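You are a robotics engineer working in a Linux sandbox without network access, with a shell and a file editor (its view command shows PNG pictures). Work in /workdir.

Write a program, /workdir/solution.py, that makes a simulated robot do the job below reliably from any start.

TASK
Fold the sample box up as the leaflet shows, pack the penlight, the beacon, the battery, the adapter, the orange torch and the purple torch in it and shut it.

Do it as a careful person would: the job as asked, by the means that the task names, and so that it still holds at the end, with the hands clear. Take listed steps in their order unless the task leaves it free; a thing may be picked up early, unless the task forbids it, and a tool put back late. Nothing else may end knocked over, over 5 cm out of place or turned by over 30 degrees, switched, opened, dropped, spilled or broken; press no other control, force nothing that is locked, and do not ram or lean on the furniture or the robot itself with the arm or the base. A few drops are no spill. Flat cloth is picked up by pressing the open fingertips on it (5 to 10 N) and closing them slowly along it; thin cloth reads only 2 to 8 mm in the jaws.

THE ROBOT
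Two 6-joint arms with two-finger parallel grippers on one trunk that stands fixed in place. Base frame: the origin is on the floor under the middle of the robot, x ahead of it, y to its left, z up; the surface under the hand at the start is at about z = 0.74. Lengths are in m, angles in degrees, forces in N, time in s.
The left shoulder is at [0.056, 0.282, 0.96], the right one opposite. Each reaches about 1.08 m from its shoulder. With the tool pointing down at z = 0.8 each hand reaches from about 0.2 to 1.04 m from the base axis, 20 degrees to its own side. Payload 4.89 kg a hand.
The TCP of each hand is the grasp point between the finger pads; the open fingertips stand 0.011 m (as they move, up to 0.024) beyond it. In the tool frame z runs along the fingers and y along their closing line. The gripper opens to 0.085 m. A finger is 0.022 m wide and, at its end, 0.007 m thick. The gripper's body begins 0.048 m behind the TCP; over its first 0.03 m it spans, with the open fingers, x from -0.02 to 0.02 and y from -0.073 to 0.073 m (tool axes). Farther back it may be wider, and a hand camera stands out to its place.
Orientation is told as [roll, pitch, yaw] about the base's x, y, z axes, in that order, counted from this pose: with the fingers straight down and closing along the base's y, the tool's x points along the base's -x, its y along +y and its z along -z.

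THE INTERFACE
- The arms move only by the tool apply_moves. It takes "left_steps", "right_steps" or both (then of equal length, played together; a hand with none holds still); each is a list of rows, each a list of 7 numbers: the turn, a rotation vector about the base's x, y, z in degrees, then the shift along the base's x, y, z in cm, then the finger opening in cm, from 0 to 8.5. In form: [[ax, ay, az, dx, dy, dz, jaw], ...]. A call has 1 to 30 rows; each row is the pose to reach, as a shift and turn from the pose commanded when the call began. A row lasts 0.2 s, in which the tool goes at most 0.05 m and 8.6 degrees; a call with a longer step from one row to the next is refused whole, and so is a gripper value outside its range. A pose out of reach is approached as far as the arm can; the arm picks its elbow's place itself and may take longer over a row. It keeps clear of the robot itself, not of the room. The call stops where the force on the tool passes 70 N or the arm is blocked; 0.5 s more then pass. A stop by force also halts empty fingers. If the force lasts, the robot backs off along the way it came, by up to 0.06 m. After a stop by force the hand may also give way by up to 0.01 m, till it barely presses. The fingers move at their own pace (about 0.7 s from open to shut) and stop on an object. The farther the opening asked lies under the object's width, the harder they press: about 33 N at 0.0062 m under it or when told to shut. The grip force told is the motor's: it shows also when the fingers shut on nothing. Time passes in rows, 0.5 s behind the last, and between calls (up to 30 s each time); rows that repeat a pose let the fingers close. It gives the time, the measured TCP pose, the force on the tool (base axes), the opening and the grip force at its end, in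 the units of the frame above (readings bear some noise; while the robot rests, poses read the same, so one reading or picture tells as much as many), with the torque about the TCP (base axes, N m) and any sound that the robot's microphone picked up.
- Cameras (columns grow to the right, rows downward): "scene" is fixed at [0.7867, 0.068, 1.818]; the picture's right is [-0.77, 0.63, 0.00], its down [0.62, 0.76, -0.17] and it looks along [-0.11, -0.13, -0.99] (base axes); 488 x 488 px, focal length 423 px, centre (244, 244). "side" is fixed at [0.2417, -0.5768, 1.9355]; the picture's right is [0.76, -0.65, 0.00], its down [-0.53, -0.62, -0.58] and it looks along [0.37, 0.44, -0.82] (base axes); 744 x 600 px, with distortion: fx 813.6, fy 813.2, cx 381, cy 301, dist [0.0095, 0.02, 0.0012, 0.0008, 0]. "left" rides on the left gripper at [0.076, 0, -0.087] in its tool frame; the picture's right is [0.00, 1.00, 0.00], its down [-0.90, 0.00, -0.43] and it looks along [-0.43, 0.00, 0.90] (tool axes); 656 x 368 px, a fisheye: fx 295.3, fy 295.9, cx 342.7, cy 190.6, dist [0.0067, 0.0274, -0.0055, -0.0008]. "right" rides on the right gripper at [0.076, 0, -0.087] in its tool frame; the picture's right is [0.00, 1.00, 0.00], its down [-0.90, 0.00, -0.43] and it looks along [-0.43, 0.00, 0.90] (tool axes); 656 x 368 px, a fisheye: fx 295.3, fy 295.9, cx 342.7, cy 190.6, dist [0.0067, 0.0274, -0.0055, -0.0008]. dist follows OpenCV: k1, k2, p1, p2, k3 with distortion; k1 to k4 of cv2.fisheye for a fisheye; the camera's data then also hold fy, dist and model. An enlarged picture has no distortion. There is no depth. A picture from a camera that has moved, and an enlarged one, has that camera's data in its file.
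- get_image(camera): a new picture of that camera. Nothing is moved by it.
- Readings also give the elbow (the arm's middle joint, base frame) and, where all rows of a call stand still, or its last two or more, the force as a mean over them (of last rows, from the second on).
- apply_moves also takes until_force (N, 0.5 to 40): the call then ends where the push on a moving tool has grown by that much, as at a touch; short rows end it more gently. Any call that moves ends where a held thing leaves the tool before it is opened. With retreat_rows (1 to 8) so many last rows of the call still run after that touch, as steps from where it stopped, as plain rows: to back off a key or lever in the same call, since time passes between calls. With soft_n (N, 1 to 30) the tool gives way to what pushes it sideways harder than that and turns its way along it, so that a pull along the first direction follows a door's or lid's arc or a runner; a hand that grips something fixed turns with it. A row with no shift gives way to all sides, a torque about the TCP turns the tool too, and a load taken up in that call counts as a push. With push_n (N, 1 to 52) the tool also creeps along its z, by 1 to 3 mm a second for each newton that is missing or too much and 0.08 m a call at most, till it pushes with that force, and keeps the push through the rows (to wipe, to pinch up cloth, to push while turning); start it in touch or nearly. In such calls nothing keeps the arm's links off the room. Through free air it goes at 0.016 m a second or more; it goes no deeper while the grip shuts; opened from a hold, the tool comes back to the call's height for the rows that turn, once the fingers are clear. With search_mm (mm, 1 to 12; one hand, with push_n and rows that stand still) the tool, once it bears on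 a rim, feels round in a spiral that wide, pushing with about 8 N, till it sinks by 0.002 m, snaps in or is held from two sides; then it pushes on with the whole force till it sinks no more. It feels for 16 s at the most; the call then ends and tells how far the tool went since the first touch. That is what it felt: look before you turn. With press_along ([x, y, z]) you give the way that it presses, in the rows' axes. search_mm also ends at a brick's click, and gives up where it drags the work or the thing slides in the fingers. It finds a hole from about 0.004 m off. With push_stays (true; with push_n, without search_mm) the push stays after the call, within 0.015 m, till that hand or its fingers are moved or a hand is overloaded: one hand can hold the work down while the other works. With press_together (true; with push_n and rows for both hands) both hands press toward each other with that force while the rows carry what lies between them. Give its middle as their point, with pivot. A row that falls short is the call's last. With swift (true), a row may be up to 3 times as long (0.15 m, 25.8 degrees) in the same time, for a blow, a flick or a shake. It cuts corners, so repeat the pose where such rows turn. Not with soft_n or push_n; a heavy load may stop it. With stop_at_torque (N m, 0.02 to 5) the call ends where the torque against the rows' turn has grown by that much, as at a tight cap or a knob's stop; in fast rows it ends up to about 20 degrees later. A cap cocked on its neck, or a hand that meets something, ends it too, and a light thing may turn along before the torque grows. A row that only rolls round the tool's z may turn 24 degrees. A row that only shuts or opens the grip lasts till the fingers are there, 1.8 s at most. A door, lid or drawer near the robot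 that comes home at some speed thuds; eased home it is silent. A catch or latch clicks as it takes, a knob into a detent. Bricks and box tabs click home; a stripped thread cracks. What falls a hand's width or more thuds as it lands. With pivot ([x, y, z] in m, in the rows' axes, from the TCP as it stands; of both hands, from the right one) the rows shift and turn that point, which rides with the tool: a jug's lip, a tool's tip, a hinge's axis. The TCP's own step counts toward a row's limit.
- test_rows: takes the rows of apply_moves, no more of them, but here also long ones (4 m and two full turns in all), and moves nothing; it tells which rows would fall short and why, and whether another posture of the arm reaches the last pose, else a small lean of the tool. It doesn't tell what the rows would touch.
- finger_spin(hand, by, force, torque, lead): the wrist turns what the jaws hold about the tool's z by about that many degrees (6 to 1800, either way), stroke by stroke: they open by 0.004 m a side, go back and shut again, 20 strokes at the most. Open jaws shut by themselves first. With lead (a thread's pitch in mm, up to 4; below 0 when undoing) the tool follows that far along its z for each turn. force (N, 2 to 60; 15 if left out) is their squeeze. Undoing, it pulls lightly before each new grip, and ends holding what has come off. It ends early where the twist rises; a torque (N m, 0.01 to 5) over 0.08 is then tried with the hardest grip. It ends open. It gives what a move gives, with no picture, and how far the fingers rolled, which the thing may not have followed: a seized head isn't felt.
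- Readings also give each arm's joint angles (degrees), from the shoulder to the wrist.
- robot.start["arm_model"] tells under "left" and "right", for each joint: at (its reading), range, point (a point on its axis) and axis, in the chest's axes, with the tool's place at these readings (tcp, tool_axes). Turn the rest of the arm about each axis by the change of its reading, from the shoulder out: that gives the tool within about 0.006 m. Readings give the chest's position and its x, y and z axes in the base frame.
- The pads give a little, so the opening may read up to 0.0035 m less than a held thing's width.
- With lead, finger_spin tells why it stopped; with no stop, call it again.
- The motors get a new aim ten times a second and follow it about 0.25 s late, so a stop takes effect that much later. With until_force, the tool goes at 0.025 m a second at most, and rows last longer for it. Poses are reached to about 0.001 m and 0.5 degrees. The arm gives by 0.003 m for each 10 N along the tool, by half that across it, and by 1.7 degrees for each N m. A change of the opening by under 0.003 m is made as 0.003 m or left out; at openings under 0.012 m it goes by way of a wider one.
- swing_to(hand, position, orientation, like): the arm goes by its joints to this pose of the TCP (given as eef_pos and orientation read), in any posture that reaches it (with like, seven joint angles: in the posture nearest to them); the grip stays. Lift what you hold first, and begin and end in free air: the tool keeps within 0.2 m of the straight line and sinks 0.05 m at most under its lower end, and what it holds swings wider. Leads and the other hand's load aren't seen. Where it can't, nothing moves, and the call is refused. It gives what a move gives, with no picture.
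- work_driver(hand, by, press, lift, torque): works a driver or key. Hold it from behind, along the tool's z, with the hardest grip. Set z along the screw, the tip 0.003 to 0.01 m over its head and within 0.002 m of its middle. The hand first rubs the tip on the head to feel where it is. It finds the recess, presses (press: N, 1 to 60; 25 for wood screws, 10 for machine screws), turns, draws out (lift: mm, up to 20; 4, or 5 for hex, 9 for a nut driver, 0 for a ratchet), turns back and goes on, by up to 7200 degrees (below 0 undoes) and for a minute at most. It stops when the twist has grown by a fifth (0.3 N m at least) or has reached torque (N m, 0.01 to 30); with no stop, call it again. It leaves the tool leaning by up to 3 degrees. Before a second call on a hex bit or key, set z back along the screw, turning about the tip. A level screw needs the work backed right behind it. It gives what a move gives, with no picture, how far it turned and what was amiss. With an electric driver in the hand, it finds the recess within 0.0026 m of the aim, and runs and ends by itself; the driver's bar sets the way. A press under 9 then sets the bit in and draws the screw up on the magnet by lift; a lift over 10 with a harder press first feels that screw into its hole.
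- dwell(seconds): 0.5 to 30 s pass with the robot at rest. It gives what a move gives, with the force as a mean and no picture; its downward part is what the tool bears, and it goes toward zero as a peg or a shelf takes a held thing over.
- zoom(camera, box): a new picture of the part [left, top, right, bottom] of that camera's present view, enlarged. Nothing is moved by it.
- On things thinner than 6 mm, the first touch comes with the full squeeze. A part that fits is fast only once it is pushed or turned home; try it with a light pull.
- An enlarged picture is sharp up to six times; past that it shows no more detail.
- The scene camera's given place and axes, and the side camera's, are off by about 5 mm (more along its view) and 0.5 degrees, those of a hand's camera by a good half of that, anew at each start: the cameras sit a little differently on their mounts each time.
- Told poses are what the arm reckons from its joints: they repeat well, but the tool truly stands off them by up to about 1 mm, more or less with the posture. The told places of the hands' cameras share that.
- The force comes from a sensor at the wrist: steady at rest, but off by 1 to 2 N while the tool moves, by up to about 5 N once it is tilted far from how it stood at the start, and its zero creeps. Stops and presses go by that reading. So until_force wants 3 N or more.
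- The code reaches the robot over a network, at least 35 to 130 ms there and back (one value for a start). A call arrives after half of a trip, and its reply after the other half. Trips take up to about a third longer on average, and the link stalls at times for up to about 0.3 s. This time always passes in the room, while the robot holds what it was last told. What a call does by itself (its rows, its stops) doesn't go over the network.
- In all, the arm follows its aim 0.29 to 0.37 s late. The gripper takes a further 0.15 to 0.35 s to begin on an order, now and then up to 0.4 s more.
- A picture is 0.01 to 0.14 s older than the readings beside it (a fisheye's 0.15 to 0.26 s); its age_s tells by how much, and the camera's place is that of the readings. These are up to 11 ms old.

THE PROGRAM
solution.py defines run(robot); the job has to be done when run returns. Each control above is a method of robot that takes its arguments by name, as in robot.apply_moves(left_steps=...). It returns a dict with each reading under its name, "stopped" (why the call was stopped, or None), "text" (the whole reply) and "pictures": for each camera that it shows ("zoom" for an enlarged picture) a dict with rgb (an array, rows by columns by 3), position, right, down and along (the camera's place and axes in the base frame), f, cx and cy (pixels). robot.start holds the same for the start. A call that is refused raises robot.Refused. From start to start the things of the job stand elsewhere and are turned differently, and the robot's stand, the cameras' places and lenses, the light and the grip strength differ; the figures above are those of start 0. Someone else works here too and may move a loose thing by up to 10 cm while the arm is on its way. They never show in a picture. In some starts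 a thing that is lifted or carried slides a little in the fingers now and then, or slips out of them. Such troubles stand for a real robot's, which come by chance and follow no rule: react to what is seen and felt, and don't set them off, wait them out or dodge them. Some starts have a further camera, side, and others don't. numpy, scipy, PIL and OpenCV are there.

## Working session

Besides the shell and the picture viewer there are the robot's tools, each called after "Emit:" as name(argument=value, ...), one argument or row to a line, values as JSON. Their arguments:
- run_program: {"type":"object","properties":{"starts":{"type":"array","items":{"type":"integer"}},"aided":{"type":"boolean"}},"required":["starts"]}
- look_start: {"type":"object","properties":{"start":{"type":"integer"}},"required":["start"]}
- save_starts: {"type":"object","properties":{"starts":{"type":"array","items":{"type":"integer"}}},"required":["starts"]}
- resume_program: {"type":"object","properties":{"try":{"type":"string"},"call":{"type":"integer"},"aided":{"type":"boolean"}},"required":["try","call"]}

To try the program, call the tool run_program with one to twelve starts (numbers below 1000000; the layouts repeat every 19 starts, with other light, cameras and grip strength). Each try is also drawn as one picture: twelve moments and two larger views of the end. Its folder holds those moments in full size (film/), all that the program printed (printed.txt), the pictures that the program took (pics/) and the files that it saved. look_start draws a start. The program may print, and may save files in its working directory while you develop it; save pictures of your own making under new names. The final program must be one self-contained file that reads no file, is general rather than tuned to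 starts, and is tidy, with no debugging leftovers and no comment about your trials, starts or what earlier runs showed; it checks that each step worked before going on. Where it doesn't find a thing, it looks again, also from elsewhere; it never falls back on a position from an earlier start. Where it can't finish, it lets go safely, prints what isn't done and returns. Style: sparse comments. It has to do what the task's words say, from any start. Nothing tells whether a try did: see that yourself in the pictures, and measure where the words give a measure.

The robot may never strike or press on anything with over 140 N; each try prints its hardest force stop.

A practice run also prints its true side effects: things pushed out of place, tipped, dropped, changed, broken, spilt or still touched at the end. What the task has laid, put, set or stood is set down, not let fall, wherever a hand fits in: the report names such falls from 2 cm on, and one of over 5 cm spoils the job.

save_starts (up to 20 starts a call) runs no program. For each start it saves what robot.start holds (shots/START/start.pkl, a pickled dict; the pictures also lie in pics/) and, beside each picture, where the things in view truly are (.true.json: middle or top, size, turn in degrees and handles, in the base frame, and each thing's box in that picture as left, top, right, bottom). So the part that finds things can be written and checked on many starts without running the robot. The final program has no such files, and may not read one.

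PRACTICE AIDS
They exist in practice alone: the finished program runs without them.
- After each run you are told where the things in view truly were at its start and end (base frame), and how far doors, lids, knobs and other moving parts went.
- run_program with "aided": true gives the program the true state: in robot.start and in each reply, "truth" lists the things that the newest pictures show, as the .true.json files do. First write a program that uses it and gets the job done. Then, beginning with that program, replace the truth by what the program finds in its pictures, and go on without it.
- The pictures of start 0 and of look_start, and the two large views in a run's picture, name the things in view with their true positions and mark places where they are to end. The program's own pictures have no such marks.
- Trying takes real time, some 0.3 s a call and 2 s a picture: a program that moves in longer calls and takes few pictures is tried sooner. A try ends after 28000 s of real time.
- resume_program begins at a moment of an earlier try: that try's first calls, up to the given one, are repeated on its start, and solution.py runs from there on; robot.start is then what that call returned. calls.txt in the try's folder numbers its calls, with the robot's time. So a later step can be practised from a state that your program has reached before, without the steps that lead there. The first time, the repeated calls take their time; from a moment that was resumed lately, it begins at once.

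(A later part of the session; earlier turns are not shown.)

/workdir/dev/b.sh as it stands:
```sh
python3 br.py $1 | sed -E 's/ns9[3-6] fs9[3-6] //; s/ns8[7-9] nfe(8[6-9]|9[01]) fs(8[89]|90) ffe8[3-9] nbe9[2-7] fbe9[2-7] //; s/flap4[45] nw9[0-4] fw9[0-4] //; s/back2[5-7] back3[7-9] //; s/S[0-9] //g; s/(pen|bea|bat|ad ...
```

```bash
cd /workdir/dev
for r in 057 063 072; do echo -n "$r: "; for d in ../runs/${r}_*; do awk '/== 4/{f=1} /== 5/{f=0} f&&/peel edge/{printf "%s ", $NF}' $d/log.txt; echo -n "| "; done; echo; done
diff <(sed -n '/^def roll_front_wall/,/^def crease_lid/p;/def peel/,/def against/p;/def pin/,/def withdraw/p;/def hold(/,/def let_go/p' ../runs/063_start31/solution.py) <(sed -n '/^def roll_front_wall/,/^def crease_lid/p;/def peel/,/def against/p;/def pin/,/def withdraw/p;/def hold(/,/def let_go/p' ../runs/072_start49/solution.py); python3 lg.py 072_start54 4 4 | cut -c1-200 | head -30
```

```text
057: -5.1/50 | -5.8/51 | -4.3/51 | -6.3/51 | -6.6/51 -26.7/16 | -3.7/51 | -6.8/51 | -6.5/50 | -5.3/51 | -4.3/51 -30.4/15 | -4.4/51 | -5.4/50 | 
063: -5.8/50 | -4.4/51 | -3.7/50 | -7.6/51 | -6.2/51 | -6.3/51 | -9.0/51 | -6.3/51 | -6.1/51 | -32.3/51 -20.2/35 -32.5/51 -33.4/52 -32.1/51 -20.2/35 -31.6/52 -31.6/52 -31.8/51 | -5.7/51 | -6.8/51 | 
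072: -9.3/52 -11.5/51 | -25.7/52 -21.3/52 -3.7/51 | -17.3/51 -1.8/51 | -27.9/51 -5.2/51 | -5.7/51 | -19.4/52 -20.0/52 -3.6/51 | -21.8/52 -6.2/51 | -24.6/51 -3.7/50 | -25.5/52 -26.0/52 -25.1/52 -11.3/52 -11.6/51 | -24.1/52 -7.2/51 | -5.5/51 | -17.1/51 -17.0/51 -16.8/52 -12.5/52 -7.4/51 | 
##### 072_start54
[128 312s] == 4
[136 325s] locate [670.2 -98.3 20.8] err [0.7 -1.6] m228 c1 ns=90/89 nfe=93/85 nbe=95/94 fs=89/88 ffe=91/88 fbe=95/96
[146 346s] peel edge -0.7 end -25.5/52
[167 400s] peel edge 1.1 end -26.0/52
[188 454s] peel edge 0.5 end -25.1/52
[199 489s] FAILED the tabs did not click into their slots ['roll_front_wall:1300']
[210 507s] locate [667.1 -94.5 20.6] err [0.8 -0.9] m697 c13 nfe=93/85
[218 522s] locate [667.2 -95.3 20.6] err [0.7 -1.6] m235 c0 nfe=93/85
[228 543s] peel edge -0.6 end -11.3/52
[249 596s] peel edge -0.7 end -11.6/51
[253 614s] r 5 tip [-0.1 -58.6 5.6] f [-0.2 17.1 -0.8] o [-0.4 -1.3 38. ]
[254 616s] r 11 tip [-0.3 -75.5 8.1] f [0. 13.7 2.5] o [-0.3 -5.1 39.3]
[256 622s] heard: click, click
[256 622s] r 13 tip [0.3 -75.6 6.3] f [1.5 15.8 0.1] o [-0.2 -5.5 39.3]
[259 629s] r 12 tip [0.5 -88.4 52.3] f [-5.9 1.4 21. ] o [0.5 -5.4 38.5]
```

```bash
cd /workdir; ls; ls dev; wc -l dev/*.py
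```

```text
__pycache__
dev
dev_bak_054
dev_bak_069
pics
runs
shots
solution.py
start0
tmp
a_geo.py
b.sh
b_vis.py
br.py
build.py
c_items.py
d_arm.py
e1.py
e10.py
e11.py
e12.py
e13.py
e14.py
e15.py
e2.py
e3.py
e4.py
e5.py
e6.py
e7.py
e8.py
e9.py
e_bench.py
ed.py
f_carry.py
f_pack.py
g_fold.py
h_run.py
lg.py
lib.py
m.py
mk.sh
prim.py
t1.py
t10.py
t11.py
t12.py
t13.py
t14.py
t15.py
t16.py
t2.py
t3.py
t4.py
t5.py
t6.py
t7.py
t8.py
t9.py
tr.py
x1.py
x2.py
x3.py
x4.py
x5.py
z_dbg.py
   181 dev/a_geo.py
   164 dev/b_vis.py
    38 dev/br.py
    14 dev/build.py
    86 dev/c_items.py
   162 dev/d_arm.py
    21 dev/e1.py
    16 dev/e10.py
    19 dev/e11.py
    16 dev/e12.py
    17 dev/e13.py
    30 dev/e14.py
    34 dev/e15.py
    29 dev/e2.py
    19 dev/e3.py
    16 dev/e4.py
     3 dev/e5.py
    17 dev/e6.py
    15 dev/e7.py
    15 dev/e8.py
    10 dev/e9.py
   173 dev/e_bench.py
     4 dev/ed.py
   244 dev/f_carry.py
   112 dev/f_pack.py
   321 dev/g_fold.py
    64 dev/h_run.py
    28 dev/lg.py
    94 dev/lib.py
    15 dev/m.py
   227 dev/prim.py
    21 dev/t1.py
    19 dev/t10.py
    11 dev/t11.py
    12 dev/t12.py
    18 dev/t13.py
    19 dev/t14.py
    10 dev/t15.py
    30 dev/t16.py
    19 dev/t2.py
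    22 dev/t3.py
    18 dev/t4.py
    21 dev/t5.py
    14 dev/t6.py
     9 dev/t7.py
    16 dev/t8.py
    14 dev/t9.py
    25 dev/tr.py
    19 dev/x1.py
    29 dev/x2.py
    13 dev/x3.py
    29 dev/x4.py
     6 dev/x5.py
   119 dev/z_dbg.py
  2717 total
```

```bash
cd /workdir/dev; cat g_fold.py
```

```text
def ray(out, degrees):
    c, s = cos_sin(degrees)
    return vec(*out, 0) * c + UP * s


class Edge:
    """A flat panel's free edge, worked on with the side of the shut fingertips."""

    def __init__(self, bench, arm, name, length, yaw=0):
        _, crease, self.out, _ = PANELS[name]
        self.bench, self.arm, self.length = bench, arm, length
        self.crease, self.tool = vec(*crease, CARD / 2), bench.box.tool(yaw)

    def at(self, out, up, y=0):
        """The fingers' inner corner this far out from the crease and above it."""
        return self.bench.at(self.crease + vec(*self.out, 0) * (out + PAD) + (0, y, up), self.tool)

    def polar(self):
        spoke = self.bench.box.local(self.arm.tip) - self.crease
        out = spoke[:2] @ self.out - PAD
        return np.hypot(out, spoke[2]), np.degrees(np.arctan2(spoke[2], out))

    def peel(self, y, force):
        """Press the edge towards its crease, so that friction lifts it."""
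        arm, axes = self.arm, self.bench.box.axes
        self.bench.other(arm).pin(pull=0.3 * force * axes @ ray(self.out, 0))
        for gap in (0.004, 0.009):
            above, near, below, level = (self.at(self.length + gap, up, y) for up in (0.035, 0.008, -0.005, -0.001))
            self.bench.travel(arm, above)
            if not arm.touch(near, 6) and not arm.touch(below, 3, step=0.002):
                arm.move(level)
            if arm.tip[2] < TABLE + 0.0022:
                break
        if arm.tip[2] > TABLE + 0.008:
            raise Failed('something lies in the way of the fingers')
        if not arm.touch(self.bench.offset(arm.aim, -(gap + 0.011) * ray(self.out, 0)), 5, step=0.002):
            return 0 #DBG
            return
        # pulling towards the robot makes the fingertips rise, so that pull is aimed downwards
        for level in sorted({8, force}):
            arm.press(level, axes @ -ray(self.out, 18 * (self.out[0] > 0)))
        off = self.polar()[0] - self.length - 0.001
        if abs(off) < 0.008:
            self.bench.box = self.bench.box.shifted(off * axes[:2, :2] @ self.out)
        radius, angle = self.polar()
        for goal in (14, 33, 50):
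            turns = np.linspace(angle, goal, int(np.radians(abs(goal - angle)) * radius / 0.004) + 2)[1:]
            arc = [self.bench.offset(arm.aim, (ray(self.out, a) - ray(self.out, angle)) * radius) for a in turns]
            arm.press(force, axes @ -ray(self.out, (angle + goal) / 2), *arc)
            radius, angle = self.polar()
            if radius < 0.8 * self.length:
                break
        return off #DBG

    def against(self, angle, y):
        """The fingers against the panel's outer face when it stands at this angle."""
        c, s = cos_sin(angle)
        if angle <= 90:
            return self.at(self.length * c + CARD / 2 * s, min(0.68 * self.length, self.length * s - 0.012), y)
        up = min(0.68 * self.length, 0.8 * self.length * s - CARD / 2 * c)
        return self.at((up + CARD / 2 * c) * c / s + CARD / 2 * s, up, y)

    def fold(self, peel_y, push_y, top, seconds, flat):
        """Lift the panel if it lies flat, then push it over to top; it springs back about half way."""
        arm, outside = self.arm, self.length + 0.007
        if flat:
            self.peel(peel_y, 21)
            arm.withdraw(self.at(outside + 0.002, 0.7 * self.length, peel_y), self.at(outside, 0.012, push_y),
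                         self.at(outside - 0.002, 0.004, push_y), step=0.012)
        else:
            self.bench.travel(arm, self.at(outside, 0.004, push_y))
        arm.move(*(self.against(angle, push_y) for angle in (*range(28, top, 9), top)), step=0.008, rest=1)
        if seconds:
            arm.wait(seconds)
        clear = self.at(self.length * cos_sin(0.45 * top)[0], 0.68 * self.length, push_y)
        arm.move(*(self.against(angle, push_y) for angle in range(top - 10, 90, -15)), clear, step=0.012)
        arm.withdraw(raised(clear, 0.04), step=0.03)


def fold_panels(bench, arm, plans, lookout):
    """Fold each panel till it is seen to rest at its least angle or more."""
    due = list(plans)
    for attempt in range(4):
        for name in due:
            length, yaw, peel_y, push_y, top, seconds, least = plans[name]
            flat = bench.box.folds.get(name, 0) < 15
            Edge(bench, arm, name, length, yaw).fold(peel_y, push_y, top + 3 * attempt * (not flat), seconds, flat)
            bench.expect({name: least + 6})
            if name in SIDES:
                bench.expect({name.replace('side', ear): -38 for ear in ('front ear', 'back ear')})
        bench.hover(arm, *lookout)
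        bench.locate(arm, unknown=due, slack=0.001)
        due = [name for name in due if bench.box.folds[name] < plans[name][-1]]
        if not due:
            return
    raise Failed(' and '.join(due) + ' would not stay folded')


def fold_sides(bench):
    bench.hold(bench.back, 0.008, 42)
    plans = {name: (WALL, 0, -0.005, -0.062, 167, 10, 89) for name in SIDES}
    fold_panels(bench, bench.front, plans, ((0, -0.1, 0.13), 90))
    bench.let_go(bench.back)


def fold_ear(bench, arm, name, top):
    """The fingers start low and flat against the ear: a push higher up wedges its tip on the flat wall."""
    side, crease, out, _ = PANELS[name]
    across = PANELS[side][2]
    upright, inward = ray(across, bench.box.folds[side]), ray(across, bench.box.folds[side] + 90)
    foot = vec(SIDE_X * across[0], crease[1], CARD / 2)

    def against(angle, gap=0):
        c, s = cos_sin(angle)
        yaw = np.interp(angle, (0, 45, 100), (0, 45, 0))
        normal = (vec(*out, 0) * s - inward * c) * (1, 1, 0)
        normal *= (CARD / 2 + gap + np.abs(cos_sin(angle - yaw)) @ (PAD, 0.008)) / np.linalg.norm(normal)
        hinge = foot + upright * np.interp(angle, (30, 55), (0.011, 0.02))
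        point = hinge + (vec(*out, 0) * c + inward * s) * 0.038 + normal
        return bench.at(point, bench.box.tool(yaw * across[0] * out[1]))

    first = min(bench.box.folds[name], 0.5 * top)
    bench.travel(arm, against(first, 0.014))
    caught = arm.move(*map(against, np.linspace(first, top, 14)), step=0.012, rest=1, until_force=12)
    if not caught:
        arm.wait(10)
        arm.move(*map(against, np.linspace(top, 70, 6)), step=0.015)
    arm.withdraw(raised(arm.aim, 0.06), step=0.025)
    bench.expect({name: 0 if caught else 0.59 * top})


def fold_ears(bench):
    for arm, ear, top in ((bench.front, 'front ear', 151), (bench.back, 'back ear', 160)):
        holder, way, due = bench.other(arm), bench.way(arm), ['near ' + ear, 'far ' + ear]
        bench.park(arm)
        bench.hold(holder, -0.02 * way, 30)
        for _ in range(4):
            for name in due:
                fold_ear(bench, arm, name, top)
            bench.hover(arm, (0, 0.1 * way, 0.13), -90 * way)
            bench.locate(arm, unknown=due)
            due = [name for name in due if bench.box.folds[name] < 55]
            if not due:
                break
        else:
            raise Failed(' and '.join(due) + ' would not stay folded')
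        bench.let_go(holder)
    bench.park(bench.front)


def roll_front_wall(bench):
    """Raise the front wall, roll the inner wall over the ears and press its tabs into the slots."""
    arm = bench.front
    bench.hold(bench.back, 0.037, 40)
    edge = Edge(bench, arm, 'front', -FRONT_EDGE - WALL_Y, 90)
    upright, leaning = bench.box.tool(90), bench.box.tool(90, lean_y=9)

    def path(tool, *points):
        return [bench.at((0, y / 1000, z / 1000), tool) for y, z in points]

    for attempt in range(3):
        edge.peel(0, 8)
        arm.withdraw(*path(upright, (-207, 55), (-212, 30), (-210, 6)), step=0.01)
        arm.move(*path(upright, (-201, 14), (-181, 44), (-156, 66), (-131, 79), (-111, 83), (-91, 83)), step=0.008)
        arm.move(*path(upright, (-76, 79), (-66, 70), (-58, 60), (-53, 51), (-50, 41), (-51, 30), (-54, 22)),
                 *path(leaning, (-49, 12), (-49, 6.5), (-66, 6.5)), step=0.004)
        for _ in range(2):
            arm.move(*path(leaning, (-66, 6.5), (-80.6 - attempt, 6.5)), step=0.002, rest=2)
            arm.move(*path(leaning, (-60, 6.5)), step=0.006)
        arm.move(*path(leaning, (-60, 70)), *path(upright, (-88, 70), (-88, 60)), step=0.012)
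        arm.move(*path(upright, (-88, 44 - attempt)), step=0.002, rest=3)
        arm.withdraw(*path(upright, (-88, 90)))
        if arm.clicks >= 2:
            break
    else:
        raise Failed('the tabs did not click into their slots')
    bench.expect({name: 90 for name in (*SIDES, 'near front ear', 'far front ear', 'front', 'top', 'inner')})
    bench.let_go(bench.back)
    bench.park(bench.back)


def crease_lid(bench):
    """Crease the wings and the flap while the table backs the lid. The flap's spring will hold it shut."""
    bench.hold(bench.front, 0.2, 42)
    plans = {name: (FLAP, 0, 0.215, 0.275, 158, 10, 87) for name in WINGS[::-1]}
    plans['flap'] = (FLAP, -90, 0, 0, 92, 0, 38)
    fold_panels(bench, bench.back, plans, ((0, 0.34, 0.13), -90))
    bench.let_go(bench.front)


def behind_lid(bench, angle, reach=None):
    """The fingers against the lid's outside; the angle is that of the back wall and the lid together."""
    lean = np.interp(angle, (20, 50, 100, 160), (46, 35, 35, 12))
    reach = np.interp(angle, (100, 140), (0.148, 0.065)) if reach is None else reach
    finger, across = ray((0, 1), 90 - lean), ray((0, 1), -lean)
    lid, normal = ray((0, 1), angle), ray((0, 1), angle - 90)
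    hinge = vec(0, WALL_Y, CARD / 2) + WALL * ray((0, 1), min(angle, 90))
    if angle < 90 - lean:
        point = hinge + LID * lid - (LID - reach) * finger + (PAD + CARD / 2) * across
    else:
        point = hinge + reach * lid + normal * (CARD / 2 + PAD * abs(across @ normal))
    return bench.at(point, bench.box.tool(-90, lean_y=lean))


def lift_lid(bench):
    """Swing the lid up by its flap, far enough for it to rest where fingers fit behind it."""
    arm, first = bench.back, bench.box.folds.get('back', 0)

    def at_flap(angle, jaw=0):
        flap = angle + np.interp(angle, (0, 35, 72), (68, 52, 38))
        point = vec(0, WALL_Y, CARD / 2) + (WALL + LID) * ray((0, 1), angle) + 0.019 * ray((0, 1), flap)
        return bench.at(point, bench.box.tool(lean_y=90 - flap), jaw)

    def backed_off(pose):
        return pose._replace(position=pose.position - pose.rotation[:, 2] * 0.05)

    astride = bench.offset(at_flap(first, 0.04), 0.008 * ray((0, 1), first - 22))
    bench.travel(arm, backed_off(astride))
    arm.move(astride, step=0.02)
    arm.move(at_flap(first, 0.025), at_flap(first), rest=4)
    arm.move(*map(at_flap, np.linspace(first, 72, 16)), step=0.02)
    arm.wait(6)
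    arm.move(*map(at_flap, range(66, 25, -5)), step=0.02)
    arm.set_jaw(0.05)
    arm.move(backed_off(arm.aim))
    bench.expect({'back': 25})


def push_lid(bench, poses):
    bench.travel(bench.back, bench.offset(poses[0], (0, 0.06, 0)))
    bench.back.move(*poses, step=0.02)


def lid_arc(bench, last):
    """The fingers' way from just behind the lid till it stands at this angle."""
    first = bench.box.folds['back'] + bench.box.folds.get('lid', 0) - 8
    return [behind_lid(bench, angle) for angle in (*np.arange(first, last - 2, 4.5), last)]


def raise_lid(bench):
    arm = bench.back
    bench.hold(bench.front, -0.02, 25)
    for _ in range(4):
        lifted = bench.box.folds.get('back', 0) > 18
        if lifted:
            push_lid(bench, lid_arc(bench, 101))
            arm.wait(6)
            arm.move(*(behind_lid(bench, angle) for angle in range(95, 29, -5)), step=0.02)
            arm.move(bench.offset(arm.aim, (0, 0.05, 0)))
            bench.expect(LID_UP)
        else:
            lift_lid(bench)
        bench.park(arm)
        bench.locate(arm, unknown=['back'], slack=0.001)
        if lifted and bench.box.folds['back'] > 32:
            return bench.let_go(bench.front)
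    raise Failed('the back wall would not stay up')


def tuck_flap(bench):
    """Lower the lid with one hand while the other steadies the box and turns the flap in."""
    front, back = bench.front, bench.back

    def corner(y, z, lean, side):
        """The front hand leaning outwards with its outer (-1) or inner (1) corner at y, z."""
        c, s = cos_sin(lean)
        return bench.at((0, y - side * PAD * c, z - side * PAD * s), bench.box.tool(90, lean_y=-lean))

    def at_flap(lid, flap, lean):
        """The front hand against the flap's edge, with the flap pointing down by its angle."""
        _, y, z = vec(0, WALL_Y - CARD / 2, RIM) + LID * ray((0, 1), lid) + FLAP * ray((0, -1), -flap)
        under = min(0.027, z - 0.059)
        return corner(y + under * np.tan(np.radians(lean)), z - under, lean, 1)

    def lower(*angles, step):
        back.move(*(behind_lid(bench, angle) for angle in angles), step=step)

    for y in (-0.089, -0.0915, -0.0865):
        bench.travel(front, corner(y, 0.062, 40, -1))
        front.touch(corner(y, 0.045, 40, -1))
        front.press(15, -UP, push_stays=True)
        if abs(front.position[2] - corner(y, RIM, 40, -1).position[2]) < 0.0025:
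            break
        bench.let_go(front)
    else:
        raise Failed('the front wall is not where it was seen')
    if bench.box.folds['lid'] < 30:
        push_lid(bench, lid_arc(bench, 153))
    else:
        # a lid that is bent already would come down on the ears, so the back wall is pushed upright first
        stages = (90, -0.018), (90, -0.006), (135, 0), (150, 0.012), (153, 0.03)
        push_lid(bench, [behind_lid(bench, *stage) for stage in stages])
    front.withdraw(corner(y, 0.062, 40, -1), corner(-0.14, 0.07, 40, -1), corner(-0.13, 0.075, 0, 1))
    lower(158, 162, step=0.008)
    front.move(*(at_flap(159, angle, 0) for angle in (20, 30, 38, 45)), step=0.006)
    # the flap's edge has to slide down the finger as it turns in: that friction keeps the box from sliding
    stages = np.linspace((159, 45, 0, 162), (165, 88, 16, 171), 13)[1:]
    move_together(front, [at_flap(*stage[:3]) for stage in stages],
                  back, [behind_lid(bench, stage[3]) for stage in stages])
    lower(176, step=0.002)
    front.move(corner(-0.1, 0.062, 16, 1), corner(-0.13, 0.09, 16, 1), step=0.015)
    lower(180, step=0.002)
    front.move(corner(-0.13, 0.11, 16, 1), corner(-0.076, 0.1, 16, -1), corner(-0.076, 0.075, 16, -1), step=0.02)
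    front.move(corner(-0.076, RIM, 16, -1), step=0.002, rest=2)
    back.withdraw(raised(back.aim, 0.06))
    front.withdraw(raised(front.aim, 0.06))


def shut(bench):
    for _ in range(3):
        bench.park(bench.back)
        bench.hover(bench.front, (0, -0.1, 0.15), 90)
        bench.locate(*bench.arms)
        tuck_flap(bench)
        bench.expect({name: 90 for name in PANELS if name != 'base'})
        bench.review(('lid', 'back'), or_else=SPRUNG_OPEN)
        if bench.box.folds['lid'] + bench.box.folds['back'] > 176:
            return
    raise Failed('the lid would not stay shut')
```

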